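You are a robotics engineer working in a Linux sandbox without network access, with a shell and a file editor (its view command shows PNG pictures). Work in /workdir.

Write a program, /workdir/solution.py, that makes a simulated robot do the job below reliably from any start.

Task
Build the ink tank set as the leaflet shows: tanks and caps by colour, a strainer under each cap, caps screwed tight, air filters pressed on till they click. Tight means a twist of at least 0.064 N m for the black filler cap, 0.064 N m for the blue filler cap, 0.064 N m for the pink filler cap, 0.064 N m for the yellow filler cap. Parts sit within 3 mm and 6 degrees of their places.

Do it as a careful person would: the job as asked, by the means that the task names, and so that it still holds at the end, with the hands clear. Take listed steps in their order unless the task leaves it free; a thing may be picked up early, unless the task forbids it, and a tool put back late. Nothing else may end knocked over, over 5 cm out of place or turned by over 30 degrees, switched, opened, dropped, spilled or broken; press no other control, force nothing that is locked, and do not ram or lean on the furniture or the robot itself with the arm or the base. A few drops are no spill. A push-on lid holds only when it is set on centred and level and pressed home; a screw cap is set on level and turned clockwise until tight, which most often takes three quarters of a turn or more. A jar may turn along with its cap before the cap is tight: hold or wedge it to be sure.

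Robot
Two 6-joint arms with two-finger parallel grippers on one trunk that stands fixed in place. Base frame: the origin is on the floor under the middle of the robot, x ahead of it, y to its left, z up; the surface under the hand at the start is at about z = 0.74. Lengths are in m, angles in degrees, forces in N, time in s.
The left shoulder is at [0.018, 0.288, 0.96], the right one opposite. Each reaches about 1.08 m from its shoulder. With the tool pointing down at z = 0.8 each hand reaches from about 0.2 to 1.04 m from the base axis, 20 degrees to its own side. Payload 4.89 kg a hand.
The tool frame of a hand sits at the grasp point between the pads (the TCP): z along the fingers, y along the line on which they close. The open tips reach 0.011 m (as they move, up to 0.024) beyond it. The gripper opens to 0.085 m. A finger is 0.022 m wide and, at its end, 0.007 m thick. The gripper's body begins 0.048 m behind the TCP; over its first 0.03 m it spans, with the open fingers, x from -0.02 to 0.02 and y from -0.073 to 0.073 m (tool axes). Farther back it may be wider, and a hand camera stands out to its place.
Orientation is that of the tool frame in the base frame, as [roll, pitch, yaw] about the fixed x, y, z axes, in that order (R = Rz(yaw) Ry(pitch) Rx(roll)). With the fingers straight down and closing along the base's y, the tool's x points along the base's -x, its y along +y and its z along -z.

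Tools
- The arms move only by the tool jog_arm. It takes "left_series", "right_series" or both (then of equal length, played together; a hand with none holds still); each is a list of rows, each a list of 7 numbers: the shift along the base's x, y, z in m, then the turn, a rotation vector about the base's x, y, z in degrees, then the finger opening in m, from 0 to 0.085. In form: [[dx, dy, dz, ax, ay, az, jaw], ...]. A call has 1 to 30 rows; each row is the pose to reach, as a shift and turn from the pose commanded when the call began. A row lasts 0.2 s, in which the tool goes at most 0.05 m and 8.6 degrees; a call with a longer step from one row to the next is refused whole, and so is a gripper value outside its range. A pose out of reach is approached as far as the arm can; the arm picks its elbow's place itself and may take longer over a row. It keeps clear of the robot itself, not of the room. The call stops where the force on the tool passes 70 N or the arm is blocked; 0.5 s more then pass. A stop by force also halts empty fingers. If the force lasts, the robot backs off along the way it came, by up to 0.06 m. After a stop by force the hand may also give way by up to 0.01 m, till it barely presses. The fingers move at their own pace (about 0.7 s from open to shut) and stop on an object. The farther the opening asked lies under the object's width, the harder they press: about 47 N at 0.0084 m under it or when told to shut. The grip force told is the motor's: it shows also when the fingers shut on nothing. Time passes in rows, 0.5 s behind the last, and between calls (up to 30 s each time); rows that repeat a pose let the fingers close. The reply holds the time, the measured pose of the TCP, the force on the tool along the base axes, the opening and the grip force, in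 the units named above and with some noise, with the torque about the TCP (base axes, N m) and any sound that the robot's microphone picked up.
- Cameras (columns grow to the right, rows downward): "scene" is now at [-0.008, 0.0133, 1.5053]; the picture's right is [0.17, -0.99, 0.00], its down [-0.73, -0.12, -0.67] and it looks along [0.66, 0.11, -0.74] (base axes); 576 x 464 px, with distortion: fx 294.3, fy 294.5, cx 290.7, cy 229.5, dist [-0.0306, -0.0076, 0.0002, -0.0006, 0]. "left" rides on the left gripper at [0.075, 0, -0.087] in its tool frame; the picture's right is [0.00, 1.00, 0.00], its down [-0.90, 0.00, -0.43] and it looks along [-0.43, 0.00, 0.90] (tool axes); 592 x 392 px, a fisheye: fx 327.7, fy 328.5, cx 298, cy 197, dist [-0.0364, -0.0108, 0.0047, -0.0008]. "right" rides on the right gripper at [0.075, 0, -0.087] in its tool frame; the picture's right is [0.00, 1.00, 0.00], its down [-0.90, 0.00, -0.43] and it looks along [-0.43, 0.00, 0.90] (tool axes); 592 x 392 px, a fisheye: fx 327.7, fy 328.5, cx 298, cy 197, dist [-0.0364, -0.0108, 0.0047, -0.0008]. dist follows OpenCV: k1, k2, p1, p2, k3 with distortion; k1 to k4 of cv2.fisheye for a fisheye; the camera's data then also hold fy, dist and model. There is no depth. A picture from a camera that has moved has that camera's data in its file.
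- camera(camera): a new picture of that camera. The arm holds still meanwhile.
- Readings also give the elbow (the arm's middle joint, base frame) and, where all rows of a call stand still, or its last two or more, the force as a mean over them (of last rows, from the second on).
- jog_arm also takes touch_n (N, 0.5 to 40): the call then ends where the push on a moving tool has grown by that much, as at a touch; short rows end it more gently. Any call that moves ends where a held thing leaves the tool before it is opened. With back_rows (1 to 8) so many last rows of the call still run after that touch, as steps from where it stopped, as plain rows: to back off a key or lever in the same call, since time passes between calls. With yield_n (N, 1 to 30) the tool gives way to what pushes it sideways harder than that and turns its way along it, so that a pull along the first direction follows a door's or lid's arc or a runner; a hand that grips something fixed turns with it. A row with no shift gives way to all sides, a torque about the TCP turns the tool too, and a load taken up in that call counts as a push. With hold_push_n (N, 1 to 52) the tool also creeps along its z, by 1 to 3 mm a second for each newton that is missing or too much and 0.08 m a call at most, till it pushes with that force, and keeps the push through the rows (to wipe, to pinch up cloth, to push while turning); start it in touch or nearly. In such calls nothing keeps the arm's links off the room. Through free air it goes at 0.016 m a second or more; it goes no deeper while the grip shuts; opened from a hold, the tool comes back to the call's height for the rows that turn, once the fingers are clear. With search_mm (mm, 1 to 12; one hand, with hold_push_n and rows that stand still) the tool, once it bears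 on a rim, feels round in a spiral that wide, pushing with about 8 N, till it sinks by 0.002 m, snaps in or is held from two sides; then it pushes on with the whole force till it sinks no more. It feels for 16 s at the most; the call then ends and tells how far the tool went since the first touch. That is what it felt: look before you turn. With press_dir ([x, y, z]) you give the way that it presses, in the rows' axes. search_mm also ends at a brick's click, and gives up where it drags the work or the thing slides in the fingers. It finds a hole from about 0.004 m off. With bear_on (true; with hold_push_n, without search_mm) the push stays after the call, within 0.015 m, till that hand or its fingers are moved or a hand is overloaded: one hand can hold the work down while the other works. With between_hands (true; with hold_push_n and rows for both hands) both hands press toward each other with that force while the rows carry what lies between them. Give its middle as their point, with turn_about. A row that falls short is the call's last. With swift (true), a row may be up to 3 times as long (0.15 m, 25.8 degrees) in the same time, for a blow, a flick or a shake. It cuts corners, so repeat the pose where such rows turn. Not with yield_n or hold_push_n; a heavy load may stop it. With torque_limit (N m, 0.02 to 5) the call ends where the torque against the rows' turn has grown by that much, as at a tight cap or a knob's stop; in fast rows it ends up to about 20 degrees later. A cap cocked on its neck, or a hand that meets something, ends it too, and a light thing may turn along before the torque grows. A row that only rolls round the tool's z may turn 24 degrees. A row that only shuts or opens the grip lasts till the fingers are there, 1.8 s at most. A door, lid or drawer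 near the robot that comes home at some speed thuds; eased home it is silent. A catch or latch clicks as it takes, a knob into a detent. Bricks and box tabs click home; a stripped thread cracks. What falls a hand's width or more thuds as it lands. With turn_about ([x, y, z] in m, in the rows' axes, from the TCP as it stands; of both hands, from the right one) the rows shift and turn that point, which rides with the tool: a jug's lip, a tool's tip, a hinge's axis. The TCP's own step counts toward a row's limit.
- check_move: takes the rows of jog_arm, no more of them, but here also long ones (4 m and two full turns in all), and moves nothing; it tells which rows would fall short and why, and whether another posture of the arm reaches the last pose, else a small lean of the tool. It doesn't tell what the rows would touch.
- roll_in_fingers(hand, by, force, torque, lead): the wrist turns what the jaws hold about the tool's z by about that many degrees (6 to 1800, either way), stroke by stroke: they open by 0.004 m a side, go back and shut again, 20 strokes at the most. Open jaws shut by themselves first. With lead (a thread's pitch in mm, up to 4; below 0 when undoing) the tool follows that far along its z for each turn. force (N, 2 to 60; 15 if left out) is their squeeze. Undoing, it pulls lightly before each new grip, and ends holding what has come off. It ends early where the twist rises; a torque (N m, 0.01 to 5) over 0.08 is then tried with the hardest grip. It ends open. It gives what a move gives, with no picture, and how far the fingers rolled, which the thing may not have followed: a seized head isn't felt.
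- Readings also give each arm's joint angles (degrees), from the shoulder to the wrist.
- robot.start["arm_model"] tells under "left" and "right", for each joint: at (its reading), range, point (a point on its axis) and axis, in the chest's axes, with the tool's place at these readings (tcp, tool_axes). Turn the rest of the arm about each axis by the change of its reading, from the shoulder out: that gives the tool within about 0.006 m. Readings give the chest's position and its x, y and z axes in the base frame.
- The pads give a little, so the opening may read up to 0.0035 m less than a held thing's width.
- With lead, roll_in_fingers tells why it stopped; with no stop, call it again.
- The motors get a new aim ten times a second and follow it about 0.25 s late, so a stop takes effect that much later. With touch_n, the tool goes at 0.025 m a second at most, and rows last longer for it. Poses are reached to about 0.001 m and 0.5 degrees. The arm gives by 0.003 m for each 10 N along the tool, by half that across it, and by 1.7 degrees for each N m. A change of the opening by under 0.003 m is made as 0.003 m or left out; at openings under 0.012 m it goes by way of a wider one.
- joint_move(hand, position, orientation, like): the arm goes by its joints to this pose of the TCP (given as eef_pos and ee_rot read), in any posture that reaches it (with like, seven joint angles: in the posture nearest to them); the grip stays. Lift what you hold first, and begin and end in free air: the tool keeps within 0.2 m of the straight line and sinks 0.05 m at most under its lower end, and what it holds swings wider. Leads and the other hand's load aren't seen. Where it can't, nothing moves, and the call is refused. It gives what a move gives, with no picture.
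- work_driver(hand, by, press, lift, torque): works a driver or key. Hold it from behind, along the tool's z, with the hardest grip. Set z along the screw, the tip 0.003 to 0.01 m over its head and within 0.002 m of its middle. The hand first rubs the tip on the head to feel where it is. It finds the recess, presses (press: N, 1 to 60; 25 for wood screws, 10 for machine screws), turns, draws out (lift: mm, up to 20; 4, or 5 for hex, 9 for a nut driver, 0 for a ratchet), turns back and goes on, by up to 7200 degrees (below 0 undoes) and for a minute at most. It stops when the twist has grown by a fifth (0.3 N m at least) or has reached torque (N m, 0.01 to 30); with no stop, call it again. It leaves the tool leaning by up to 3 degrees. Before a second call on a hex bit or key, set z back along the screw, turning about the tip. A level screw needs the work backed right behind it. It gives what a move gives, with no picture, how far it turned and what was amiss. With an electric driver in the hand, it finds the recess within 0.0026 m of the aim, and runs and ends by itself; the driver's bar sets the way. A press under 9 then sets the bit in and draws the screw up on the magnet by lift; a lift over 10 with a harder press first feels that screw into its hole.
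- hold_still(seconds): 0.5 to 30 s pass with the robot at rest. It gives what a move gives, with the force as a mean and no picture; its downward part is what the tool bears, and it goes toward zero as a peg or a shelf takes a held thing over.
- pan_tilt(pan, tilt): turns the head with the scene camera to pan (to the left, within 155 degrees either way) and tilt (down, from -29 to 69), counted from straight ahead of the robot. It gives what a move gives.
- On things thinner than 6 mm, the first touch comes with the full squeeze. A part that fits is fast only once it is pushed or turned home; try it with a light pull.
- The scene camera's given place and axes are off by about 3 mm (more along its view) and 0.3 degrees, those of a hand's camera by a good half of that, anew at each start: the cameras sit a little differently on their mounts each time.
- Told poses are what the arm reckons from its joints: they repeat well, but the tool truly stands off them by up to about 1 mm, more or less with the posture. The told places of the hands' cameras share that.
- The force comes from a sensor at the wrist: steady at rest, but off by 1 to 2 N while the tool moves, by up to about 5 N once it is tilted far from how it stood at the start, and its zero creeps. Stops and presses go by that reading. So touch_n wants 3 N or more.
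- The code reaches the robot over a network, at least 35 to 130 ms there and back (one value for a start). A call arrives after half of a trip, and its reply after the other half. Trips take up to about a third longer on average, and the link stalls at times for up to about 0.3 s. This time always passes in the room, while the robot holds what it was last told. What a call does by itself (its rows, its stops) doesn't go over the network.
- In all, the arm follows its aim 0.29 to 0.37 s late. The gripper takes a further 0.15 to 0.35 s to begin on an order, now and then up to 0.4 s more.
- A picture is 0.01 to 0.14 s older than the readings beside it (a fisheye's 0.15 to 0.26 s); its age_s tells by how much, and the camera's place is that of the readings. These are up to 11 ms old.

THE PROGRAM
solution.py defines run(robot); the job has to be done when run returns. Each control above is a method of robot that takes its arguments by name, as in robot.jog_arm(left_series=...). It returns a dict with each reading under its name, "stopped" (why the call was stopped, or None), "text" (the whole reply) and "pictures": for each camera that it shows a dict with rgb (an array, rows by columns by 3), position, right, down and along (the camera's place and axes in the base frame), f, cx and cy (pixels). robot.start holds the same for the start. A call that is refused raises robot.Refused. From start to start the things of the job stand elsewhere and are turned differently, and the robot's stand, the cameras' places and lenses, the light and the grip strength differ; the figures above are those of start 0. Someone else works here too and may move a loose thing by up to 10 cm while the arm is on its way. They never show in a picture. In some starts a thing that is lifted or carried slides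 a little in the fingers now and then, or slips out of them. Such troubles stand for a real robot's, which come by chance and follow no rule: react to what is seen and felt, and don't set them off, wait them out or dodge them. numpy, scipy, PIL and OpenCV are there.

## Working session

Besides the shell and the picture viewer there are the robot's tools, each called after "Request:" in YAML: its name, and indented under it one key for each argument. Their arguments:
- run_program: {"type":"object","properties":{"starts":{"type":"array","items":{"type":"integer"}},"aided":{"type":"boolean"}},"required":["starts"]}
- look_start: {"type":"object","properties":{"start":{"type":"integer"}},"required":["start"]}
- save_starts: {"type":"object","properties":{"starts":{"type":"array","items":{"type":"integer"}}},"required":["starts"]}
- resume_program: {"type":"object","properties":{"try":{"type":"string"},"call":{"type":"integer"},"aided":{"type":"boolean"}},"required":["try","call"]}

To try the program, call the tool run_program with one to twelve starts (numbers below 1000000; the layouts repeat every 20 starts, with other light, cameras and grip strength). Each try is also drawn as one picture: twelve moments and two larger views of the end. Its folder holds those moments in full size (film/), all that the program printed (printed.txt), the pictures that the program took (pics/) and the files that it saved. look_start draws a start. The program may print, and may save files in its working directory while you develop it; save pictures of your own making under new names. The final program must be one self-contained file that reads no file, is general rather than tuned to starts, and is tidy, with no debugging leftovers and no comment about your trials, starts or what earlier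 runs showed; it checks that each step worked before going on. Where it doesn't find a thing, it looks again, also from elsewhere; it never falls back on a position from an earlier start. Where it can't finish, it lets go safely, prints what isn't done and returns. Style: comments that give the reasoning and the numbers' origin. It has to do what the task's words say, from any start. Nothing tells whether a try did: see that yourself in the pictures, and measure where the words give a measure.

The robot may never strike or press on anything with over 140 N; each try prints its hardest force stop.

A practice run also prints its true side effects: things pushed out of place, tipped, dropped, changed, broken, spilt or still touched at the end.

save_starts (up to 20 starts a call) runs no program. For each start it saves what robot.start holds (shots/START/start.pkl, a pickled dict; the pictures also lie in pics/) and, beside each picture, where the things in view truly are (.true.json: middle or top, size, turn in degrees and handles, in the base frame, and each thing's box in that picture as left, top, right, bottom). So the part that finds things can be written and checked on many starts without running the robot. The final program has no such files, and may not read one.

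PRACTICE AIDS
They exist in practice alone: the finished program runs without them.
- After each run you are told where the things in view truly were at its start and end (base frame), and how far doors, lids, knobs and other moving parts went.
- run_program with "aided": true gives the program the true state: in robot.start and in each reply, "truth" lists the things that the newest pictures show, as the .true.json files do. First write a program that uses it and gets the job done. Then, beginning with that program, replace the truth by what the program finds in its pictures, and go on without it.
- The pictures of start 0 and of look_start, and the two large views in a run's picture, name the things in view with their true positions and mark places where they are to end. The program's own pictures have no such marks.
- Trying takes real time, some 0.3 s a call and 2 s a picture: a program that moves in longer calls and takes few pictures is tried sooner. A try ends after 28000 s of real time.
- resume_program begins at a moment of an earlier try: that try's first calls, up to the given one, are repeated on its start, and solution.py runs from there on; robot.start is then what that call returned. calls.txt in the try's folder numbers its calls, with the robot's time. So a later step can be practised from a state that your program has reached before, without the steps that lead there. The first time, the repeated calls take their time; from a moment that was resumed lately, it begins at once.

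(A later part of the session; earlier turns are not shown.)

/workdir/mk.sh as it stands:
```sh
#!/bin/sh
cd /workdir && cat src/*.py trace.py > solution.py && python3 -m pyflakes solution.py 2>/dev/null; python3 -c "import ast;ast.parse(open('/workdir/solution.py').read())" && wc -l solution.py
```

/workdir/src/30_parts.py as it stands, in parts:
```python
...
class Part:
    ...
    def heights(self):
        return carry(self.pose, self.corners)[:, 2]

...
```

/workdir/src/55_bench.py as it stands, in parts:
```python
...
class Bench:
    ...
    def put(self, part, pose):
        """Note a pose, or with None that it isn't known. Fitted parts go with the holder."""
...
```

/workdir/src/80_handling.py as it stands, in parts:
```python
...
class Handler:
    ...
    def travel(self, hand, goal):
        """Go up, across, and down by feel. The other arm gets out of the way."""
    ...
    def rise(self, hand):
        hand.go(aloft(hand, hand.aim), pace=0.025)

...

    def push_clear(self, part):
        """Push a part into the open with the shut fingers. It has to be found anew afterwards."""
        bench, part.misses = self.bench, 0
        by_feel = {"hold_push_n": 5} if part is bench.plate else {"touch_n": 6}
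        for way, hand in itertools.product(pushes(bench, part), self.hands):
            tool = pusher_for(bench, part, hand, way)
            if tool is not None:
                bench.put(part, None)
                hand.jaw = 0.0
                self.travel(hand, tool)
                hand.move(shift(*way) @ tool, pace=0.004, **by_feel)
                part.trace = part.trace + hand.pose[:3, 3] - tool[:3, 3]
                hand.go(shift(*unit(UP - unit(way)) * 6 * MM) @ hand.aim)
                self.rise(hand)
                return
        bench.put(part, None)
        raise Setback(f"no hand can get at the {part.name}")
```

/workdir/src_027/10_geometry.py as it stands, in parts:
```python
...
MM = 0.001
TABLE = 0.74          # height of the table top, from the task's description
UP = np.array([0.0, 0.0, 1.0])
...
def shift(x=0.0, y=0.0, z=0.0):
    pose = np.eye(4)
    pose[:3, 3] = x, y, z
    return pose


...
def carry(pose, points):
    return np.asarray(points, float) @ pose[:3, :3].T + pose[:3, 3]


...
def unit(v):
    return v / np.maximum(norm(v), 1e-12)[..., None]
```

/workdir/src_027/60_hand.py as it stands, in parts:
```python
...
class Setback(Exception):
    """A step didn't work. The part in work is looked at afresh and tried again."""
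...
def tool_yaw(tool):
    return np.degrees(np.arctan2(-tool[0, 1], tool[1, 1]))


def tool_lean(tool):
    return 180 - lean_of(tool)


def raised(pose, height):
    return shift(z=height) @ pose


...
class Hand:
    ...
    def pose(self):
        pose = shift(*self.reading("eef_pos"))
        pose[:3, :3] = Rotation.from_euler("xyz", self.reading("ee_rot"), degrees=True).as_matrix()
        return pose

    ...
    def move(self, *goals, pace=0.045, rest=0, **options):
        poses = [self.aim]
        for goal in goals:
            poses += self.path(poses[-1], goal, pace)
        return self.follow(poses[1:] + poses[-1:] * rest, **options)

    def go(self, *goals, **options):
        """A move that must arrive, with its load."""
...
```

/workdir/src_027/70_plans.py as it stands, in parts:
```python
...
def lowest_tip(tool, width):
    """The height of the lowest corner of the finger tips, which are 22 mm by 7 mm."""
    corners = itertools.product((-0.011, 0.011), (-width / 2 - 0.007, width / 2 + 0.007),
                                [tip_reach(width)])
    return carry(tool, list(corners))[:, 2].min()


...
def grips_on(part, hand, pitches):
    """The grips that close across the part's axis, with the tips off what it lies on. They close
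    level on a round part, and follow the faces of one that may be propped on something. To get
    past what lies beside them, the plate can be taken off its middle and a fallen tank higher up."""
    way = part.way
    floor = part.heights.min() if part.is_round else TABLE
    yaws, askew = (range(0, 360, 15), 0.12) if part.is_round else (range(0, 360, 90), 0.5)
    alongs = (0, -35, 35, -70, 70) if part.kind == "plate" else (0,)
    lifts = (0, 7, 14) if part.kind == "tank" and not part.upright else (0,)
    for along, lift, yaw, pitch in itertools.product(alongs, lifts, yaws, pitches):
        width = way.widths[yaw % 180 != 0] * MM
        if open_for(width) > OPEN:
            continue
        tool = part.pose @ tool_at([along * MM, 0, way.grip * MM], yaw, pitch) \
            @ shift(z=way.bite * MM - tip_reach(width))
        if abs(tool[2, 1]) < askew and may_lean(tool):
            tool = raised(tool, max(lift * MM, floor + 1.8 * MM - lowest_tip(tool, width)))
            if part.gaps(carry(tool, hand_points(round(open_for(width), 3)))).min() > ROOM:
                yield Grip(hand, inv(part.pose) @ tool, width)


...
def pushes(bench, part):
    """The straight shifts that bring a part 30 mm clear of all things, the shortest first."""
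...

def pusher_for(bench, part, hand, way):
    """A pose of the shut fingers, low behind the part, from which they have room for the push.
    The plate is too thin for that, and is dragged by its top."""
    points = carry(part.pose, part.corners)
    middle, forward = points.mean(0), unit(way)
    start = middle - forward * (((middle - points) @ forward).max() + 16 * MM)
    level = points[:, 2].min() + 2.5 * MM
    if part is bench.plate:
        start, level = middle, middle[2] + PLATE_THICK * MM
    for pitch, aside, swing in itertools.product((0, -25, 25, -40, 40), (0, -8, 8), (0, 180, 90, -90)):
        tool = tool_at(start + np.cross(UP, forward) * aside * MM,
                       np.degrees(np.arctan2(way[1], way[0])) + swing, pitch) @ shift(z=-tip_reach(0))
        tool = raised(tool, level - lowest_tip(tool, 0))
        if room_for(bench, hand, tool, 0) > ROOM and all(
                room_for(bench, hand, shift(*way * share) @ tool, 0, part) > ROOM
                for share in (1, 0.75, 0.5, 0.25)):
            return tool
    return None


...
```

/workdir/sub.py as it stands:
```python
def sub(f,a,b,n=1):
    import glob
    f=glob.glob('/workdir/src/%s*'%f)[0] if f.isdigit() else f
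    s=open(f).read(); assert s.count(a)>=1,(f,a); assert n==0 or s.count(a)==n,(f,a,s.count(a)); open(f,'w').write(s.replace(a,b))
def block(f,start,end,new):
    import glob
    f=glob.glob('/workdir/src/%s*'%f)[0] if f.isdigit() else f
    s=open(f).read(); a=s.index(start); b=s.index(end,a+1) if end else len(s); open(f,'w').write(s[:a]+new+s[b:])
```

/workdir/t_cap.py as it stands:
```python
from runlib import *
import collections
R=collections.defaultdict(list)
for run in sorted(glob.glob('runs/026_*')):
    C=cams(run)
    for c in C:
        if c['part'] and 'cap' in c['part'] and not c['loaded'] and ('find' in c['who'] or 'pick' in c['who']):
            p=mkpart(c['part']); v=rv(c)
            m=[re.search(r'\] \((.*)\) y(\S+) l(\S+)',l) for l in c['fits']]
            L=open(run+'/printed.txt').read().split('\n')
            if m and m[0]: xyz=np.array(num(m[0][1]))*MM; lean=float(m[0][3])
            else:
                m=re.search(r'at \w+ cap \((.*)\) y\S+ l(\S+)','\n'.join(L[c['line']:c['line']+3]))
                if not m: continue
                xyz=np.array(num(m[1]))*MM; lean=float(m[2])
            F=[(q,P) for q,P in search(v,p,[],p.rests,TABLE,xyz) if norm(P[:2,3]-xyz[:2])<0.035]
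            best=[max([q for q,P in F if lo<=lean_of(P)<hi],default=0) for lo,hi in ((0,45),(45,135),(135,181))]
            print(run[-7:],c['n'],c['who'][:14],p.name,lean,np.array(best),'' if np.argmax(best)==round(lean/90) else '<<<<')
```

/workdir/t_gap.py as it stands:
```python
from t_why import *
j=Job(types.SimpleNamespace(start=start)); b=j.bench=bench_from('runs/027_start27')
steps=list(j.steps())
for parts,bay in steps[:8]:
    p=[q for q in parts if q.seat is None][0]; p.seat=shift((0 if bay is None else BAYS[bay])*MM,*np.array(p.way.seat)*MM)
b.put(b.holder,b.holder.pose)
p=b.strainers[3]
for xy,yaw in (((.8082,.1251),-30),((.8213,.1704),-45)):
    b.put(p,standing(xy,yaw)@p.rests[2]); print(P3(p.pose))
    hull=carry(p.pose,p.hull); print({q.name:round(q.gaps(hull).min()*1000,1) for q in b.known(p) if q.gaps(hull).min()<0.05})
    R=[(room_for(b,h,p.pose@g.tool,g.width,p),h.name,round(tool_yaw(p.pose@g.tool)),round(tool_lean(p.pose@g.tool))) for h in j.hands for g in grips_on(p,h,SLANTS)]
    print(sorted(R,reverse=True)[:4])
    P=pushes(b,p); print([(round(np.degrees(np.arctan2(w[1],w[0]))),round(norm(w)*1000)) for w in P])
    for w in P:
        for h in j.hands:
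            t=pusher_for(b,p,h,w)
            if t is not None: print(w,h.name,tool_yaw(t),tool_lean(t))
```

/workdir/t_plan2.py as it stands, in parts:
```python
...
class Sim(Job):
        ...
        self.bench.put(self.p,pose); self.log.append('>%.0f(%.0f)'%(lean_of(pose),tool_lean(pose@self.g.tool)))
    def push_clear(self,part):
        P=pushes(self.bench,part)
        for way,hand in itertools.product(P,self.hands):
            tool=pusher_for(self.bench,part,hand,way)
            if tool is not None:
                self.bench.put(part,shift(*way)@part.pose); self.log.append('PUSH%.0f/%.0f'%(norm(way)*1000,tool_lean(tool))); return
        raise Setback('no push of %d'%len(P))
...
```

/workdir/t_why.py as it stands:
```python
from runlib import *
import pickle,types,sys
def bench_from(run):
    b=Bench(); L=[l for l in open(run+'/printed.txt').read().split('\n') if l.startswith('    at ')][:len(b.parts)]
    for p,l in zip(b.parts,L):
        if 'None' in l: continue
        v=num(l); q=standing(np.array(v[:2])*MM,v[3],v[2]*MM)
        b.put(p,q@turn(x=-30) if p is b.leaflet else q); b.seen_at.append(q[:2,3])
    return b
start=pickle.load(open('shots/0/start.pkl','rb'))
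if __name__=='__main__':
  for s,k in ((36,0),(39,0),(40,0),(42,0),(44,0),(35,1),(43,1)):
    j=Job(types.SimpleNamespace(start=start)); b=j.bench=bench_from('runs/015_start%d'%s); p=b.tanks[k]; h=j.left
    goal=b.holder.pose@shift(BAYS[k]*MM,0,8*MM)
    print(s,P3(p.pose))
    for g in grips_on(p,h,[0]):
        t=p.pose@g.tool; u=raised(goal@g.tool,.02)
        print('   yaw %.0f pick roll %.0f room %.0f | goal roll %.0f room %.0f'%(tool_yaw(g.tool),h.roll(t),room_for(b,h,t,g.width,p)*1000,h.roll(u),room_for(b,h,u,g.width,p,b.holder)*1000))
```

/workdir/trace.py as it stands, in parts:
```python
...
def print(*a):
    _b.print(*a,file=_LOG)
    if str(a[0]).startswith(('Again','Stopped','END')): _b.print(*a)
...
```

```bash
cd /workdir && python3 - <<'E'
from sub import *
sub('70','''    """The grips that close across the part's axis, with the tips off what it lies on. They close
    level on a round part, and follow the faces of one that may be propped on something. To get
    past what lies beside them, the plate can be taken off its middle and a fallen tank higher up."""
    way = part.way
    floor = part.heights.min() if part.is_round else TABLE
''','''    """The grips that close across the part's axis. They close level on a round part, and follow
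    the faces of one that may be propped on something. To get past what lies beside them, the plate
    can be taken off its middle and a fallen tank higher up."""
    way = part.way
    # The tips stay clear of what the part lies on. For the 5 mm plate they have to brush the table,
    # or their rounded ends ride up on it; the 1 mm that the arm gives for this takes 3 N.
    floor = part.heights.min() if part.is_round else TABLE
    floor += -1 * MM if part.kind == "plate" else 1.8 * MM
''')
sub('70','max(lift * MM, floor + 1.8 * MM - lowest_tip(tool, width))','max(lift * MM, floor - lowest_tip(tool, width))')
block('70','def pusher_for(','    for pitch, aside, swing','''def pusher_for(bench, part, hand, way, on_top):
    """A pose of the shut fingers from which they have room for the push: low behind the part,
    or just over its top."""
    points = carry(part.pose, part.corners)
    start, level, forward = points.mean(0), points[:, 2].max() + 2 * MM, unit(way)
    if not on_top:
        start = start - forward * (((start - points) @ forward).max() + 16 * MM)
        level = points[:, 2].min() + 2.5 * MM
''')
block('80','    def push_clear(',None,'''    def push_clear(self, part):
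        """Push a part into the open with the shut fingers. The thin plate, or a part with no room
        behind it, is dragged by its top instead. It has to be found anew afterwards."""
        bench, bottom, part.misses = self.bench, part.heights.min(), 0
        modes = (True,) if part is bench.plate else (False, True)
        for on_top, way, hand in itertools.product(modes, pushes(bench, part), self.hands):
            tool = pusher_for(bench, part, hand, way, on_top)
            if tool is not None:
                break
        else:
            bench.put(part, None)
            raise Setback(f"no hand can get at the {part.name}")
        bench.put(part, None)
        hand.jaw = 0.0
        if on_top:
            self.travel(hand, raised(tool, 12 * MM))
            hand.move(raised(tool, bottom - lowest_tip(tool, 0)), pace=0.0012, touch_n=4)
            hand.move(shift(*way) @ hand.aim, pace=0.004, hold_push_n=5)
        else:
            self.travel(hand, tool)
            hand.move(shift(*way) @ tool, pace=0.004, touch_n=6)
        part.trace = part.trace + hand.pose[:3, 3] - tool[:3, 3]
        hand.go(shift(*unit(UP - unit(way)) * 6 * MM) @ hand.aim)
        self.rise(hand)
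''')
sub('t_gap.py','''        for h in j.hands:
            t=pusher_for(b,p,h,w)
            if t is not None: print(w,h.name,tool_yaw(t),tool_lean(t))''','''        for h,top in itertools.product(j.hands,(0,1)):
            t=pusher_for(b,p,h,w,top)
            if t is not None: print(w,h.name,top,tool_yaw(t),tool_lean(t))''')
sub('t_plan2.py','''        for way,hand in itertools.product(P,self.hands):
            tool=pusher_for(self.bench,part,hand,way)''','''        for top,way,hand in itertools.product((1,) if part.kind=='plate' else (0,1),P,self.hands):
            tool=pusher_for(self.bench,part,hand,way,top)''')
sub('t_plan2.py',"'PUSH%.0f/%.0f'%(norm","'PUSH%d:%.0f/%.0f'%(top,norm")
E
export OMP_NUM_THREADS=1; python3 t_gap.py; python3 t_cap.py | awk '{print}' | tail -50
```

```text
(808.2 125.1 746.3) yaw -30.00 lean 78.00
{'leaflet': np.float64(5.3), 'holder': np.float64(15.5), 'yellow tank': np.float64(33.6), 'strainer rack': np.float64(43.4)}
[(np.float64(-0.006970886052634956), 'right', 150, 27), (np.float64(-0.006970886052634956), 'left', 150, 27), (np.float64(-0.00729856188890742), 'left', 150, 12), (np.float64(-0.00729856188890742), 'left', -30, 12)]
[(-150, 110), (-160, 130), (-140, 130), (100, 140)]
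[-0.1  -0.06  0.  ] left 1 120.00000000000001 25.0
[-0.12 -0.04  0.  ] left 1 109.99999999999999 25.00000000000003
[-0.1  -0.08  0.  ] left 1 -50.0 0.0
[-0.1  -0.08  0.  ] right 1 -140.0 25.0
[-0.02  0.14  0.  ] left 0 10.0 0.0
[-0.02  0.14  0.  ] left 1 10.0 0.0
(821.3 170.4 746.3) yaw -45.00 lean 78.00
{'leaflet': np.float64(-0.2), 'holder': np.float64(24.9), 'yellow tank': np.float64(33.5)}
[(np.float64(-0.007891155302051806), 'left', -45, 3), (np.float64(-0.00789854792488063), 'left', 135, 22), (np.float64(-0.00789854792488063), 'left', -45, 22), (np.float64(-0.007912038568831927), 'left', 135, 17)]
[(110, 100), (120, 110), (-140, 140)]
[-0.03  0.09  0.  ] left 1 20.0 0.0
[-0.05  0.1   0.  ] left 1 29.999999999999986 0.0
start23 404 look<pick<_pic blue cap 0.0 [0.95 0.42 0.  ] 
start23 446 look<pick<_pic pink cap 0.0 [0.96 0.39 0.  ] 
start23 489 look<pick<_pic yellow cap 0.0 [0.92 0.4  0.  ] 
start24 321 look<pick<_pic black cap 0.0 [0.9  0.38 0.  ] 
start24 365 look<pick<_pic blue cap 0.0 [0.95 0.35 0.  ] 
start24 407 look<pick<_pic pink cap 0.0 [0.96 0.37 0.  ] 
start24 448 look<pick<_pic yellow cap 0.0 [0.94 0.36 0.  ] 
start25 264 look<pick<_pic black cap 0.0 [0.91 0.35 0.  ] 
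start25 280 look<pick<_pic black cap 0.0 [0.89 0.34 0.  ] 
start25 325 look<pick<_pic blue cap 0.0 [0.85 0.38 0.  ] 
start25 341 look<pick<_pic blue cap 0.0 [0.95 0.36 0.  ] 
start25 355 look<look<find blue cap 0.0 [0.93 0.59 0.  ] 
start25 358 look<pick<_pic blue cap 0.1 [0.96 0.41 0.  ] 
start25 402 look<pick<_pic pink cap 0.0 [0.93 0.39 0.  ] 
start25 448 look<pick<_pic yellow cap 0.0 [0.76 0.45 0.  ] 
start25 464 look<pick<_pic yellow cap 0.0 [0.89 0.36 0.  ] 
start26 281 look<pick<_pic black cap 0.0 [0.84 0.38 0.  ] 
start26 323 look<pick<_pic blue cap 0.0 [0 0 0] 
start26 328 look<pick<_pic blue cap 0.1 [0.95 0.4  0.  ] 
start26 380 look<pick<_pic pink cap 0.0 [0.96 0.4  0.  ] 
start26 422 look<pick<_pic yellow cap 0.0 [0.74 0.34 0.  ] 
start26 438 look<pick<_pic yellow cap 0.0 [0.95 0.41 0.  ] 
start27 314 look<pick<_pic black cap 0.0 [0.83 0.38 0.  ] 
start27 358 look<pick<_pic blue cap 0.0 [0.94 0.42 0.  ] 
start27 399 look<pick<_pic pink cap 0.0 [0.9  0.39 0.  ] 
start27 413 look<look<find pink cap 0.0 [0.   0.66 0.75] <<<<
start27 416 look<pick<_pic pink cap 0.0 [0.   0.19 0.67] <<<<
start27 420 look<look<find pink cap 0.0 [0.   0.56 0.56] <<<<
start27 423 look<pick<_pic pink cap 0.0 [0.   0.23 0.67] <<<<
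start27 427 look<look<find pink cap 0.0 [0.   0.36 0.56] <<<<
start27 430 look<pick<_pic pink cap 0.0 [0.   0.17 0.51] <<<<
start27 434 look<look<find pink cap 0.0 [0.   0.49 0.57] <<<<
start27 437 look<pick<_pic pink cap 0.0 [0.   0.22 0.67] <<<<
start27 441 look<look<find pink cap 0.0 [0.14 0.33 0.57] <<<<
start27 444 look<pick<_pic pink cap 0.0 [0.   0.23 0.65] <<<<
start27 448 look<look<find pink cap 0.0 [0.   0.31 0.54] <<<<
start27 451 look<pick<_pic pink cap 0.0 [0.   0.26 0.66] <<<<
start27 455 look<look<find pink cap 0.0 [0.   0.31 0.38] <<<<
start27 458 look<pick<_pic pink cap 0.0 [0.   0.2  0.65] <<<<
start28 234 look<pick<_pic black cap 0.0 [0.89 0.39 0.  ] 
start28 277 look<pick<_pic blue cap 0.0 [0.95 0.37 0.  ] 
start28 319 look<pick<_pic pink cap 0.0 [0.95 0.38 0.  ] 
start28 331 look<look<find pink cap 0.0 [0.91 0.38 0.  ] 
start28 334 look<pick<_pic pink cap 0.0 [0.83 0.39 0.  ] 
start28 378 look<pick<_pic yellow cap 0.0 [0.88 0.39 0.  ] 
start29 286 look<pick<_pic black cap 0.0 [0.88 0.36 0.  ] 
start29 328 look<pick<_pic blue cap 0.0 [0.63 0.32 0.  ] 
start29 344 look<pick<_pic blue cap 0.0 [0.9 0.4 0. ] 
start29 389 look<pick<_pic pink cap 0.0 [0.96 0.42 0.  ] 
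start29 430 look<pick<_pic yellow cap 0.0 [0.92 0.41 0.  ] 
```

```bash
cd /workdir && python3 - <<'E'
from sub import *
block('80','        for on_top, way, hand in itertools.product(modes','        hand.jaw = 0.0\n        if on_top','''        plans = ((on_top, way, hand, pusher_for(bench, part, hand, way, on_top))
                 for on_top, way, hand in itertools.product(modes, pushes(bench, part), self.hands))
        plan = next((plan for plan in plans if plan[-1] is not None), None)
        bench.put(part, None)
        if plan is None:
            raise Setback(f"no hand can get at the {part.name}")
        on_top, way, hand, tool = plan
''')
E
cp -r src src_028; ./mk.sh; cat x4.py >> solution.py; python3 -m py_compile solution.py; tail -3 solution.py
```

```text
2058 solution.py
    print('PLAN',_plan)
    _r1(robot)
SALT=0; NDROPS=3; KINDS=['tank','plate','strainer','cap','filter']
```

Request:
run_program:
  starts: [27,32,33,35,36,38,40,41,42,43,44,45]

```text
start 27: the program ran to its end; ended at 1300 s after 624 calls; force stops 0; side effects: none; picture: runs/028_start27/film.png
truly, at the start (base frame, m): tank holder middle [0.685, 0.165, 0.754], turned 1.0 degrees; black ink tank middle [0.56, 0.513, 0.786], turned -12.0 degrees; ink strainer middle [0.679, 0.019, 0.752], turned -72.0 degrees; blue ink tank middle [0.542, 0.32, 0.786], turned 72.0 degrees; ink strainer middle [0.779, -0.006, 0.753], turned -105.0 degrees; pink ink tank middle [0.549, 0.602, 0.786], turned 87.0 degrees; ink strainer middle [0.659, -0.148, 0.752], turned -156.0 degrees; yellow ink tank middle [0.688, 0.325, 0.786], turned 126.0 degrees; ink strainer middle [0.796, -0.177, 0.752], turned 153.0 degrees; tank cover plate middle [0.728, 0.519, 0.754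], turned -118.0 degrees; black filler cap middle [0.511, 0.06, 0.752], turned 8.0 degrees; air filter middle [0.559, 0.007, 0.75], turned -12.0 degrees; blue filler cap middle [0.493, -0.177, 0.752], turned 167.0 degrees; air filter middle [0.531, -0.029, 0.75], turned 171.0 degrees; pink filler cap middle [0.559, 0.078, 0.752], turned 91.0 degrees; air filter middle [0.492, -0.067, 0.75], turned 176.0 degrees
truly, at the end (base frame, m): tank holder middle [0.685, 0.165, 0.754], turned 1.0 degrees; black ink tank middle [0.607, 0.173, 0.794], turned 1.0 degrees; blue ink tank middle [0.66, 0.173, 0.794], turned 1.0 degrees; pink ink tank middle [0.712, 0.174, 0.794], turned 1.0 degrees; yellow ink tank middle [0.763, 0.175, 0.794], turned 1.0 degrees; tank cover plate middle [0.685, 0.174, 0.82], turned 1.0 degrees; black filler cap middle [0.608, 0.162, 0.838], turned -52.0 degrees; air filter middle [0.607, 0.191, 0.834], turned -71.0 degrees; blue filler cap middle [0.66, 0.163, 0.838], turned 123.0 degrees; air filter middle [0.659, 0.191, 0.834], turned 116.0 degrees; pink filler cap middle [0.712, 0.163, 0.838], turned 136.0 degrees; air filter middle [0.711, 0.192, 0.834], turned 82.0 degrees; yellow filler cap middle [0.763, 0.164, 0.838], turned 135.0 degrees; air filter middle [0.763, 0.193, 0.834], turned 148.0 degrees; cover rest middle [0.728, 0.519, 0.746], turned -118.0 degrees
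Again, since the strainer slipped out of the fingers
Again, since the pink cap slipped out of the fingers
Again, since the air filter slipped out of the fingers
Again, since the air filter slipped out of the fingers
END real 2807 cpu 116 calls 623

start 32: the program ran to its end; ended at 1356 s after 631 calls; force stops 0; side effects: none; picture: runs/028_start32/film.png
truly, at the start (base frame, m): tank holder middle [0.626, 0.13, 0.754], turned -89.0 degrees; black ink tank middle [0.514, 0.526, 0.786], turned -104.0 degrees; ink strainer middle [0.83, 0.022, 0.752], turned 105.0 degrees; blue ink tank middle [0.669, 0.299, 0.786], turned -24.0 degrees; ink strainer middle [0.943, -0.072, 0.752], turned 41.0 degrees; pink ink tank middle [0.603, 0.553, 0.786], turned -40.0 degrees; ink strainer middle [0.9, -0.137, 0.752], turned -92.0 degrees; yellow ink tank middle [0.599, 0.443, 0.786], turned -142.0 degrees; ink strainer middle [0.644, -0.228, 0.752], turned -27.0 degrees; tank cover plate middle [0.804, 0.461, 0.754], turned -100.0 degrees; black filler cap middle [0.509, -0.077, 0.752], turned -98.0 degrees; air filter middle [0.809, 0.07, 0.75], turned 147.0 degrees; blue filler cap middle [0.676, -0.143, 0.752], turned -131.0 degrees; air filter middle [0.556, -0.01, 0.75], turned -5.0 degrees; pink filler cap middle [0.531, 0.045, 0.752], turned 87.0 degrees; air filter middle [0.721, -0.043, 0.75], turned 44.0 degrees
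truly, at the end (base frame, m): tank holder middle [0.626, 0.13, 0.754], turned -89.0 degrees; black ink tank middle [0.634, 0.208, 0.794], turned -89.0 degrees; blue ink tank middle [0.635, 0.156, 0.794], turned -89.0 degrees; pink ink tank middle [0.636, 0.103, 0.794], turned -89.0 degrees; yellow ink tank middle [0.637, 0.052, 0.794], turned -89.0 degrees; tank cover plate middle [0.635, 0.129, 0.82], turned -89.0 degrees; black filler cap middle [0.623, 0.208, 0.838], turned -63.0 degrees; air filter middle [0.652, 0.208, 0.834], turned 169.0 degrees; blue filler cap middle [0.624, 0.155, 0.838], turned -101.0 degrees; air filter middle [0.654, 0.104, 0.834], turned 26.0 degrees; pink filler cap middle [0.625, 0.103, 0.838], turned 127.0 degrees; air filter middle [0.655, 0.052, 0.834], turned 161.0 degrees; yellow filler cap middle [0.626, 0.051, 0.838], turned -4.0 degrees; air filter middle [0.653, 0.156, 0.834], turned 178.0 degrees
Again, since the yellow tank slipped out of the fingers
Again, since the cover plate slipped out of the fingers
Again, since the air filter isn't where it was
Again, since the strainer slipped out of the fingers
Again, since the strainer isn't where it was
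Again, since the air filter isn't where it was
Again, since the air filter slipped out of the fingers
END real 2877 cpu 171 calls 630

start 33: the program ran to its end; ended at 1262 s after 641 calls; force stops 0; side effects: none; picture: runs/028_start33/film.png
truly, at the start (base frame, m): tank holder middle [0.668, 0.211, 0.754], turned 64.0 degrees; black ink tank middle [0.485, 0.43, 0.786], turned -44.0 degrees; ink strainer middle [0.704, 0.054, 0.752], turned 154.0 degrees; blue ink tank middle [0.455, 0.31, 0.786], turned 141.0 degrees; ink strainer middle [0.776, 0.0, 0.752], turned -118.0 degrees; pink ink tank middle [0.601, 0.543, 0.786], turned -35.0 degrees; ink strainer middle [0.815, -0.146, 0.752], turned 47.0 degrees; yellow ink tank middle [0.571, 0.388, 0.786], turned 23.0 degrees; ink strainer middle [0.747, -0.134, 0.752], turned -103.0 degrees; tank cover plate middle [0.71, 0.53, 0.754], turned -90.0 degrees; black filler cap middle [0.539, 0.067, 0.752], turned -114.0 degrees; air filter middle [0.61, 0.055, 0.75], turned 170.0 degrees; blue filler cap middle [0.448, -0.185, 0.752], turned 115.0 degrees; air filter middle [0.627, -0.106, 0.75], turned -146.0 degrees; pink filler cap middle [0.474, 0.138, 0.752], turned 145.0 degrees; air filter middle [0.568, -0.101, 0.75], turned -89.0 degrees
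truly, at the end (base frame, m): tank holder middle [0.668, 0.21, 0.754], turned 64.0 degrees; black ink tank middle [0.626, 0.143, 0.794], turned 64.0 degrees; blue ink tank middle [0.649, 0.19, 0.794], turned 64.0 degrees; pink ink tank middle [0.671, 0.237, 0.794], turned 64.0 degrees; yellow ink tank middle [0.694, 0.285, 0.794], turned 64.0 degrees; tank cover plate middle [0.659, 0.214, 0.82], turned -115.0 degrees; black filler cap middle [0.636, 0.139, 0.838], turned -124.0 degrees; air filter middle [0.61, 0.151, 0.834], turned -155.0 degrees; blue filler cap middle [0.659, 0.185, 0.838], turned 137.0 degrees; air filter middle [0.633, 0.198, 0.834], turned -141.0 degrees; pink filler cap middle [0.681, 0.233, 0.838], turned 134.0 degrees; air filter middle [0.678, 0.292, 0.834], turned -77.0 degrees; yellow filler cap middle [0.704, 0.28, 0.838], turned -91.0 degrees; air filter middle [0.655, 0.245, 0.834], turned -38.0 degrees; cover rest middle [0.71, 0.53, 0.746], turned -90.0 degrees
Again, since the cover plate slipped out of the fingers
Again, since the strainer slipped out of the fingers
Again, since the strainer isn't where it was
Again, since the air filter slipped out of the fingers
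END real 2740 cpu 110 calls 640

start 35: the program ran to its end; ended at 1154 s after 572 calls; force stops 0; side effects: none; picture: runs/028_start35/film.png
truly, at the start (base frame, m): tank holder middle [0.723, 0.192, 0.754], turned -169.0 degrees; black ink tank middle [0.514, 0.438, 0.786], turned -24.0 degrees; ink strainer middle [0.783, 0.021, 0.752], turned -108.0 degrees; blue ink tank middle [0.629, 0.326, 0.786], turned 99.0 degrees; ink strainer middle [0.846, -0.085, 0.752], turned -22.0 degrees; pink ink tank middle [0.735, 0.533, 0.786], turned 121.0 degrees; ink strainer middle [0.873, -0.13, 0.752], turned -7.0 degrees; yellow ink tank middle [0.592, 0.415, 0.786], turned -100.0 degrees; ink strainer middle [0.719, -0.096, 0.752], turned -71.0 degrees; tank cover plate middle [0.853, 0.455, 0.754], turned -80.0 degrees; black filler cap middle [0.568, -0.183, 0.752], turned -165.0 degrees; air filter middle [0.7, -0.045, 0.75], turned 45.0 degrees; blue filler cap middle [0.646, -0.257, 0.752], turned 45.0 degrees; air filter middle [0.668, -0.103, 0.75], turned 19.0 degrees; pink filler cap middle [0.52, 0.079, 0.752], turned 142.0 degrees; air filter middle [0.666, -0.171, 0.75], turned -29.0 degrees
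truly, at the end (base frame, m): tank holder middle [0.723, 0.192, 0.754], turned -169.0 degrees; black ink tank middle [0.801, 0.199, 0.794], turned -169.0 degrees; blue ink tank middle [0.751, 0.188, 0.794], turned -169.0 degrees; pink ink tank middle [0.699, 0.179, 0.794], turned -170.0 degrees; yellow ink tank middle [0.648, 0.169, 0.794], turned -170.0 degrees; tank cover plate middle [0.724, 0.184, 0.82], turned -169.0 degrees; black filler cap middle [0.799, 0.209, 0.838], turned 163.0 degrees; air filter middle [0.805, 0.181, 0.834], turned -4.0 degrees; blue filler cap middle [0.749, 0.199, 0.838], turned 10.0 degrees; air filter middle [0.754, 0.17, 0.834], turned -30.0 degrees; pink filler cap middle [0.697, 0.19, 0.838], turned 92.0 degrees; air filter middle [0.702, 0.161, 0.834], turned -78.0 degrees; yellow filler cap middle [0.646, 0.179, 0.838], turned 7.0 degrees; air filter middle [0.651, 0.151, 0.834], turned -51.0 degrees
Again, since the cover plate slipped out of the fingers
Again, since the strainer slipped out of the fingers
END real 2590 cpu 111 calls 571

start 36: the program ran to its end; ended at 1414 s after 658 calls; force stops 0; side effects: none; picture: runs/028_start36/film.png
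truly, at the start (base frame, m): tank holder middle [0.619, 0.179, 0.754], turned -1.0 degrees; black ink tank middle [0.518, 0.4, 0.786], turned -26.0 degrees; ink strainer middle [0.757, 0.055, 0.752], turned -93.0 degrees; blue ink tank middle [0.602, 0.322, 0.786], turned 89.0 degrees; ink strainer middle [0.708, -0.146, 0.753], turned -178.0 degrees; pink ink tank middle [0.676, 0.613, 0.786], turned 168.0 degrees; ink strainer middle [0.779, -0.192, 0.752], turned 161.0 degrees; yellow ink tank middle [0.661, 0.436, 0.786], turned 87.0 degrees; ink strainer middle [0.843, -0.289, 0.752], turned -102.0 degrees; tank cover plate middle [0.778, 0.416, 0.754], turned -94.0 degrees; black filler cap middle [0.511, -0.151, 0.752], turned -126.0 degrees; air filter middle [0.498, 0.012, 0.75], turned 13.0 degrees; blue filler cap middle [0.516, -0.291, 0.752], turned 83.0 degrees; air filter middle [0.529, -0.236, 0.75], turned 20.0 degrees; pink filler cap middle [0.482, -0.066, 0.752], turned -20.0 degrees; air filter middle [0.59, -0.246, 0.75], turned -75.0 degrees
truly, at the end (base frame, m): tank holder middle [0.619, 0.178, 0.754], turned -1.0 degrees; black ink tank middle [0.542, 0.189, 0.794], turned -1.0 degrees; blue ink tank middle [0.593, 0.188, 0.794], turned 0.0 degrees; pink ink tank middle [0.645, 0.187, 0.794], turned -1.0 degrees; yellow ink tank middle [0.697, 0.187, 0.794], turned 0.0 degrees; tank cover plate middle [0.62, 0.188, 0.82], turned -1.0 degrees; black filler cap middle [0.542, 0.178, 0.838], turned -172.0 degrees; air filter middle [0.542, 0.207, 0.834], turned -46.0 degrees; blue filler cap middle [0.593, 0.177, 0.838], turned 42.0 degrees; air filter middle [0.594, 0.206, 0.834], turned -25.0 degrees; pink filler cap middle [0.645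, 0.176, 0.838], turned 34.0 degrees; air filter middle [0.698, 0.205, 0.834], turned 9.0 degrees; yellow filler cap middle [0.697, 0.176, 0.838], turned 41.0 degrees; air filter middle [0.645, 0.205, 0.834], turned 152.0 degrees
Again, since the yellow tank slipped out of the fingers
Again, since the strainer slipped out of the fingers
Again, since the pink cap slipped out of the fingers
Again, since the air filter slipped out of the fingers
END real 2957 cpu 122 calls 657

start 38: the program ran to its end; ended at 1182 s after 561 calls; force stops 0; side effects: none; picture: runs/028_start38/film.png
truly, at the start (base frame, m): tank holder middle [0.611, 0.121, 0.754], turned -18.0 degrees; black ink tank middle [0.527, 0.535, 0.786], turned -90.0 degrees; ink strainer middle [0.63, 0.018, 0.752], turned 108.0 degrees; blue ink tank middle [0.586, 0.306, 0.786], turned 40.0 degrees; ink strainer middle [0.769, 0.046, 0.752], turned 88.0 degrees; pink ink tank middle [0.636, 0.618, 0.786], turned -21.0 degrees; ink strainer middle [0.73, -0.116, 0.753], turned -90.0 degrees; yellow ink tank middle [0.613, 0.466, 0.786], turned 42.0 degrees; ink strainer middle [0.783, -0.24, 0.752], turned -100.0 degrees; tank cover plate middle [0.714, 0.426, 0.754], turned -96.0 degrees; black filler cap middle [0.48, -0.012, 0.752], turned 89.0 degrees; air filter middle [0.467, 0.028, 0.75], turned 1.0 degrees; blue filler cap middle [0.635, -0.202, 0.752], turned -120.0 degrees; air filter middle [0.66, -0.061, 0.75], turned -149.0 degrees; pink filler cap middle [0.575, -0.074, 0.752], turned 85.0 degrees; air filter middle [0.559, -0.033, 0.75], turned -95.0 degrees
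truly, at the end (base frame, m): tank holder middle [0.611, 0.12, 0.754], turned -18.0 degrees; black ink tank middle [0.539, 0.152, 0.794], turned -17.0 degrees; blue ink tank middle [0.589, 0.137, 0.794], turned -18.0 degrees; pink ink tank middle [0.639, 0.121, 0.794], turned -17.0 degrees; yellow ink tank middle [0.689, 0.105, 0.794], turned -18.0 degrees; tank cover plate middle [0.614, 0.129, 0.82], turned -18.0 degrees; black filler cap middle [0.536, 0.142, 0.838], turned -35.0 degrees; air filter middle [0.545, 0.17, 0.834], turned 104.0 degrees; blue filler cap middle [0.586, 0.126, 0.838], turned 1.0 degrees; air filter middle [0.694, 0.123, 0.834], turned -42.0 degrees; pink filler cap middle [0.635, 0.111, 0.838], turned -107.0 degrees; air filter middle [0.595, 0.154, 0.834], turned 8.0 degrees; yellow filler cap middle [0.685, 0.095, 0.838], turned 15.0 degrees; air filter middle [0.644, 0.138, 0.834], turned 108.0 degrees
Again, since the strainer slipped out of the fingers
Again, since the black cap slipped out of the fingers
Again, since the air filter slipped out of the fingers
END real 2582 cpu 108 calls 560

start 40: the program ran to its end; ended at 1287 s after 634 calls; force stops 0; side effects: none; picture: runs/028_start40/film.png
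truly, at the start (base frame, m): tank holder middle [0.678, 0.155, 0.754], turned -84.0 degrees; black ink tank middle [0.63, 0.548, 0.786], turned 97.0 degrees; ink strainer middle [0.781, -0.078, 0.752], turned 9.0 degrees; blue ink tank middle [0.606, 0.433, 0.786], turned 88.0 degrees; ink strainer middle [0.73, -0.121, 0.752], turned 31.0 degrees; pink ink tank middle [0.796, 0.602, 0.786], turned 67.0 degrees; ink strainer middle [0.692, -0.19, 0.752], turned 135.0 degrees; yellow ink tank middle [0.694, 0.378, 0.786], turned 11.0 degrees; ink strainer middle [0.646, -0.17, 0.752], turned -168.0 degrees; tank cover plate middle [0.814, 0.429, 0.754], turned -97.0 degrees; black filler cap middle [0.658, 0.007, 0.752], turned 28.0 degrees; air filter middle [0.787, 0.068, 0.75], turned -91.0 degrees; blue filler cap middle [0.601, -0.275, 0.752], turned -45.0 degrees; air filter middle [0.809, 0.007, 0.75], turned 83.0 degrees; pink filler cap middle [0.562, 0.015, 0.752], turned -165.0 degrees; air filter middle [0.653, -0.07, 0.75], turned 175.0 degrees
truly, at the end (base frame, m): tank holder middle [0.678, 0.155, 0.754], turned -84.0 degrees; black ink tank middle [0.679, 0.234, 0.794], turned -84.0 degrees; blue ink tank middle [0.684, 0.182, 0.794], turned -84.0 degrees; pink ink tank middle [0.69, 0.13, 0.794], turned -84.0 degrees; yellow ink tank middle [0.695, 0.079, 0.794], turned -84.0 degrees; tank cover plate middle [0.687, 0.156, 0.82], turned -84.0 degrees; black filler cap middle [0.668, 0.233, 0.838], turned 19.0 degrees; air filter middle [0.713, 0.08, 0.834], turned -129.0 degrees; blue filler cap middle [0.673, 0.181, 0.838], turned 6.0 degrees; air filter middle [0.702, 0.184, 0.834], turned 105.0 degrees; pink filler cap middle [0.679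, 0.129, 0.838], turned 85.0 degrees; air filter middle [0.697, 0.236, 0.834], turned -149.0 degrees; yellow filler cap middle [0.684, 0.077, 0.838], turned -23.0 degrees; air filter middle [0.708, 0.132, 0.834], turned 20.0 degrees
Again, since the black tank slipped out of the fingers
Again, since the black tank slipped out of the fingers
Again, since the cover plate slipped out of the fingers
Again, since the black cap slipped out of the fingers
Again, since the air filter slipped out of the fingers
END real 2861 cpu 150 calls 633

start 41: the program ran to its end; ended at 1798 s after 688 calls; force stops 0; side effects: none; picture: runs/028_start41/film.png
truly, at the start (base frame, m): tank holder middle [0.593, 0.132, 0.754], turned 108.0 degrees; black ink tank middle [0.461, 0.421, 0.786], turned 46.0 degrees; ink strainer middle [0.58, -0.029, 0.752], turned 110.0 degrees; blue ink tank middle [0.399, 0.173, 0.786], turned -176.0 degrees; ink strainer middle [0.7, -0.078, 0.752], turned 113.0 degrees; pink ink tank middle [0.46, 0.536, 0.786], turned -133.0 degrees; ink strainer middle [0.63, -0.216, 0.753], turned -90.0 degrees; yellow ink tank middle [0.389, 0.276, 0.786], turned 50.0 degrees; ink strainer middle [0.7, -0.16, 0.752], turned 5.0 degrees; tank cover plate middle [0.636, 0.409, 0.754], turned -85.0 degrees; black filler cap middle [0.362, -0.163, 0.752], turned -24.0 degrees; air filter middle [0.58, -0.075, 0.75], turned 48.0 degrees; blue filler cap middle [0.394, -0.302, 0.752], turned -83.0 degrees; air filter middle [0.538, -0.039, 0.75], turned 163.0 degrees; pink filler cap middle [0.427, 0.011, 0.752], turned -174.0 degrees; air filter middle [0.449, -0.18, 0.75], turned 136.0 degrees
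truly, at the end (base frame, m): tank holder middle [0.593, 0.131, 0.754], turned 108.0 degrees; black ink tank middle [0.608, 0.054, 0.794], turned 107.0 degrees; blue ink tank middle [0.592, 0.104, 0.794], turned 107.0 degrees; pink ink tank middle [0.576, 0.153, 0.794], turned 108.0 degrees; ink strainer middle [0.586, 0.157, 0.835], turned -27.0 degrees; yellow ink tank middle [0.56, 0.202, 0.794], turned 108.0 degrees; ink strainer middle [0.57, 0.205, 0.835], turned 53.0 degrees; tank cover plate middle [0.584, 0.129, 0.82], turned 108.0 degrees; black filler cap middle [0.619, 0.058, 0.838], turned 39.0 degrees; air filter middle [0.58, -0.075, 0.75], turned 48.0 degrees; blue filler cap middle [0.603, 0.107, 0.838], turned -6.0 degrees; air filter middle [0.538, -0.039, 0.75], turned 163.0 degrees; air filter middle [0.449, -0.18, 0.75], turned 136.0 degrees; yellow filler cap middle [0.558, -0.145, 0.752], turned -51.0 degrees; air filter middle [0.465, -0.24, 0.75], turned -64.0 degrees; cover rest middle [0.636, 0.409, 0.746], turned -85.0 degrees
Again, since the pink tank slipped out of the fingers
Again, since the pink tank slipped out of the fingers
Again, since the left hand didn't get there: stopped in row 11 (left hand): the force on the tool changed by as much as was asked; the commanded pose now lies on the row's line, as far along as the tool got
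Again, since the left hand didn't get there: stopped in row 11 (left hand): the force on the tool changed by as much as was asked; the commanded pose now lies on the row's line, as far along as the tool got
Again, since the yellow tank isn't where it was
Again, since the cover plate slipped out of the fingers
Again, since the cover plate slipped out of the fingers
Again, since the pink cap can't be found
Again, since the pink cap can't be found
Again, since the pink cap can't be found
Again, since the pink cap can't be found
Again, since the pink cap can't be found
Again, since the pink cap can't be found
Again, since the pink cap can't be found
Again, since the pink cap can't be found
Again, since the pink cap can't be found
Again, since the pink cap can't be found
Again, since the pink cap can't be found
Again, since the pink cap can't be found
Stopped: the pink cap can't be found
END real 4464 cpu 703 calls 687

start 42: the program ran to its end; ended at 1085 s after 545 calls; force stops 0; side effects: none; picture: runs/028_start42/film.png
truly, at the start (base frame, m): tank holder middle [0.607, 0.163, 0.754], turned -172.0 degrees; black ink tank middle [0.547, 0.522, 0.786], turned 175.0 degrees; ink strainer middle [0.776, 0.006, 0.752], turned 127.0 degrees; blue ink tank middle [0.47, 0.37, 0.786], turned 5.0 degrees; ink strainer middle [0.764, -0.088, 0.752], turned -145.0 degrees; pink ink tank middle [0.443, 0.701, 0.786], turned -75.0 degrees; ink strainer middle [0.735, -0.144, 0.752], turned -158.0 degrees; yellow ink tank middle [0.553, 0.422, 0.786], turned 41.0 degrees; ink strainer middle [0.617, -0.34, 0.752], turned -163.0 degrees; tank cover plate middle [0.721, 0.404, 0.754], turned -112.0 degrees; black filler cap middle [0.574,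 -0.036, 0.752], turned -82.0 degrees; air filter middle [0.707, 0.041, 0.75], turned 19.0 degrees; blue filler cap middle [0.419, -0.201, 0.752], turned 159.0 degrees; air filter middle [0.612, -0.129, 0.75], turned -85.0 degrees; pink filler cap middle [0.481, -0.108, 0.752], turned -173.0 degrees; air filter middle [0.621, -0.174, 0.75], turned -99.0 degrees
truly, at the end (base frame, m): tank holder middle [0.607, 0.163, 0.754], turned -172.0 degrees; black ink tank middle [0.686, 0.164, 0.794], turned -172.0 degrees; blue ink tank middle [0.634, 0.157, 0.794], turned -173.0 degrees; pink ink tank middle [0.582, 0.15, 0.794], turned -173.0 degrees; yellow ink tank middle [0.531, 0.143, 0.794], turned -173.0 degrees; tank cover plate middle [0.608, 0.154, 0.82], turned -172.0 degrees; black filler cap middle [0.684, 0.175, 0.838], turned -134.0 degrees; air filter middle [0.688, 0.146, 0.834], turned -49.0 degrees; blue filler cap middle [0.633, 0.168, 0.838], turned 122.0 degrees; air filter middle [0.636, 0.139, 0.834], turned -138.0 degrees; pink filler cap middle [0.581, 0.161, 0.838], turned 149.0 degrees; air filter middle [0.585, 0.132, 0.834], turned -151.0 degrees; yellow filler cap middle [0.53, 0.154, 0.838], turned -82.0 degrees; air filter middle [0.533, 0.125, 0.834], turned 17.0 degrees
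Again, since the pink tank slipped out of the fingers
Again, since the cover plate slipped out of the fingers
Again, since the strainer slipped out of the fingers
END real 2518 cpu 99 calls 544

start 43: the program ran to its end; ended at 349 s after 149 calls; force stops 0; side effects: none; picture: runs/028_start43/film.png
truly, at the start (base frame, m): tank holder middle [0.811, 0.201, 0.754], turned 54.0 degrees; black ink tank middle [0.661, 0.513, 0.786], turned 101.0 degrees; ink strainer middle [0.884, -0.002, 0.752], turned -11.0 degrees; blue ink tank middle [0.661, 0.393, 0.786], turned 97.0 degrees; ink strainer middle [0.759, -0.141, 0.752], turned 10.0 degrees; pink ink tank middle [0.614, 0.599, 0.786], turned 151.0 degrees; ink strainer middle [0.71, -0.153, 0.752], turned -23.0 degrees; yellow ink tank middle [0.757, 0.462, 0.786], turned -73.0 degrees; ink strainer middle [0.892, -0.151, 0.752], turned 158.0 degrees; tank cover plate middle [0.88, 0.436, 0.754], turned -88.0 degrees; black filler cap middle [0.766, 0.034, 0.752], turned 114.0 degrees; air filter middle [0.637, 0.098, 0.75], turned 147.0 degrees; blue filler cap middle [0.624, -0.139, 0.752], turned 60.0 degrees; air filter middle [0.683, -0.05, 0.75], turned 27.0 degrees; pink filler cap middle [0.605, -0.034, 0.752], turned -27.0 degrees; air filter middle [0.69, -0.211, 0.75], turned 148.0 degrees
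truly, at the end (base frame, m): tank holder middle [0.81, 0.201, 0.754], turned 55.0 degrees; black ink tank middle [0.758, 0.142, 0.794], turned 55.0 degrees; ink strainer middle [0.884, -0.002, 0.752], turned -11.0 degrees; blue ink tank middle [0.788, 0.184, 0.794], turned 55.0 degrees; ink strainer middle [0.759, -0.141, 0.752], turned 10.0 degrees; pink ink tank middle [0.818, 0.227, 0.794], turned 55.0 degrees; ink strainer middle [0.71, -0.153, 0.752], turned -23.0 degrees; yellow ink tank middle [0.848, 0.269, 0.794], turned 54.0 degrees; ink strainer middle [0.892, -0.151, 0.752], turned 158.0 degrees; tank cover plate middle [0.858, 0.168, 0.748], turned 57.0 degrees; black filler cap middle [0.766, 0.034, 0.752], turned 114.0 degrees; air filter middle [0.637, 0.098, 0.75], turned 147.0 degrees; blue filler cap middle [0.624, -0.139, 0.752], turned 60.0 degrees; air filter middle [0.683, -0.05, 0.75], turned 27.0 degrees; pink filler cap middle [0.605, -0.034, 0.752], turned -27.0 degrees; air filter middle [0.69, -0.211, 0.75], turned 148.0 degrees
Again, since the cover plate slipped out of the fingers
Again, since no hand can get at the cover plate
Again, since no hand can get at the cover plate
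Again, since no hand can get at the cover plate
Again, since no hand can get at the cover plate
Again, since no hand can get at the cover plate
Again, since no hand can get at the cover plate
Again, since no hand can get at the cover plate
Again, since no hand can get at the cover plate
Again, since no hand can get at the cover plate
Again, since no hand can get at the cover plate
Again, since no hand can get at the cover plate
Stopped: no hand can get at the cover plate
END real 891 cpu 124 calls 148

start 44: the program ran to its end; ended at 1192 s after 573 calls; force stops 0; side effects: none; picture: runs/028_start44/film.png
truly, at the start (base frame, m): tank holder middle [0.662, 0.178, 0.754], turned -21.0 degrees; black ink tank middle [0.661, 0.59, 0.786], turned 139.0 degrees; ink strainer middle [0.917, -0.023, 0.752], turned 168.0 degrees; blue ink tank middle [0.545, 0.31, 0.786], turned 5.0 degrees; ink strainer middle [0.713, -0.2, 0.752], turned 56.0 degrees; pink ink tank middle [0.818, 0.548, 0.786], turned 161.0 degrees; ink strainer middle [0.72, -0.117, 0.752], turned -167.0 degrees; yellow ink tank middle [0.574, 0.419, 0.786], turned 71.0 degrees; ink strainer middle [0.973, -0.135, 0.752], turned 115.0 degrees; tank cover plate middle [0.714, 0.428, 0.754], turned -101.0 degrees; black filler cap middle [0.629, -0.17, 0.752], turned -170.0 degrees; air filter middle [0.702, 0.047, 0.75], turned 41.0 degrees; blue filler cap middle [0.533, -0.258, 0.752], turned -164.0 degrees; air filter middle [0.652, -0.051, 0.75], turned -113.0 degrees; pink filler cap middle [0.549, 0.048, 0.752], turned -42.0 degrees; air filter middle [0.673, -0.097, 0.75], turned -87.0 degrees
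truly, at the end (base frame, m): tank holder middle [0.663, 0.178, 0.754], turned -21.0 degrees; black ink tank middle [0.594, 0.215, 0.794], turned -21.0 degrees; blue ink tank middle [0.642, 0.196, 0.794], turned -22.0 degrees; pink ink tank middle [0.69, 0.177, 0.794], turned -22.0 degrees; yellow ink tank middle [0.739, 0.159, 0.794], turned -21.0 degrees; tank cover plate middle [0.666, 0.186, 0.82], turned -21.0 degrees; black filler cap middle [0.59, 0.204, 0.838], turned -69.0 degrees; air filter middle [0.6, 0.231, 0.834], turned 138.0 degrees; blue filler cap middle [0.638, 0.186, 0.838], turned -46.0 degrees; air filter middle [0.745, 0.176, 0.834], turned -117.0 degrees; pink filler cap middle [0.686, 0.167, 0.838], turned 57.0 degrees; air filter middle [0.648, 0.213, 0.834], turned 12.0 degrees; yellow filler cap middle [0.735, 0.149, 0.838], turned 76.0 degrees; air filter middle [0.697, 0.194, 0.834], turned -61.0 degrees; cover rest middle [0.714, 0.428, 0.746], turned -101.0 degrees
Again, since the cover plate slipped out of the fingers
Again, since the cover plate slipped out of the fingers
Again, since the blue cap slipped out of the fingers
Again, since the air filter slipped out of the fingers
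END real 2623 cpu 98 calls 572

start 45: the program ran to its end; ended at 294 s after 85 calls; force stops 0; side effects: none; picture: runs/028_start45/film.png
truly, at the start (base frame, m): tank holder middle [0.804, 0.121, 0.754], turned -65.0 degrees; black ink tank middle [0.646, 0.43, 0.786], turned 163.0 degrees; ink strainer middle [0.879, -0.068, 0.752], turned -101.0 degrees; blue ink tank middle [0.6, 0.21, 0.786], turned -14.0 degrees; ink strainer middle [0.76, -0.241, 0.752], turned 30.0 degrees; pink ink tank middle [0.742, 0.499, 0.786], turned 77.0 degrees; ink strainer middle [0.82, -0.16, 0.753], turned -93.0 degrees; yellow ink tank middle [0.646, 0.344, 0.786], turned 74.0 degrees; ink strainer middle [0.897, -0.303, 0.752], turned -121.0 degrees; tank cover plate middle [0.874, 0.388, 0.754], turned -65.0 degrees; black filler cap middle [0.746, -0.187, 0.752], turned -54.0 degrees; air filter middle [0.664, -0.064, 0.75], turned 28.0 degrees; blue filler cap middle [0.636, -0.349, 0.752], turned 80.0 degrees; air filter middle [0.691, -0.131, 0.75], turned -62.0 degrees; pink filler cap middle [0.607, 0.077, 0.752], turned -147.0 degrees; air filter middle [0.763, -0.131, 0.75], turned -94.0 degrees
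truly, at the end (base frame, m): tank holder middle [0.804, 0.121, 0.754], turned -65.0 degrees; black ink tank middle [0.78, 0.195, 0.794], turned -65.0 degrees; ink strainer middle [0.879, -0.068, 0.752], turned -101.0 degrees; blue ink tank middle [0.91, 0.099, 0.77], turned -141.0 degrees; ink strainer middle [0.76, -0.241, 0.752], turned 30.0 degrees; pink ink tank middle [0.742, 0.499, 0.786], turned 77.0 degrees; ink strainer middle [0.82, -0.16, 0.753], turned -93.0 degrees; yellow ink tank middle [0.646, 0.344, 0.786], turned 74.0 degrees; ink strainer middle [0.897, -0.303, 0.752], turned -121.0 degrees; tank cover plate middle [0.874, 0.388, 0.754], turned -65.0 degrees; black filler cap middle [0.746, -0.187, 0.752], turned -54.0 degrees; air filter middle [0.664, -0.064, 0.75], turned 28.0 degrees; blue filler cap middle [0.636, -0.349, 0.752], turned 80.0 degrees; air filter middle [0.691, -0.131, 0.75], turned -62.0 degrees; pink filler cap middle [0.607, 0.077, 0.752], turned -147.0 degrees; air filter middle [0.763, -0.131, 0.75], turned -94.0 degrees
Again, since the blue tank slipped out of the fingers
Again, since no hand can get at the blue tank
Again, since no hand can get at the blue tank
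Again, since no hand can get at the blue tank
Again, since no hand can get at the blue tank
Again, since no hand can get at the blue tank
Again, since no hand can get at the blue tank
Again, since no hand can get at the blue tank
Again, since no hand can get at the blue tank
Again, since no hand can get at the blue tank
Again, since no hand can get at the blue tank
Again, since no hand can get at the blue tank
Stopped: no hand can get at the blue tank
END real 827 cpu 204 calls 84
```

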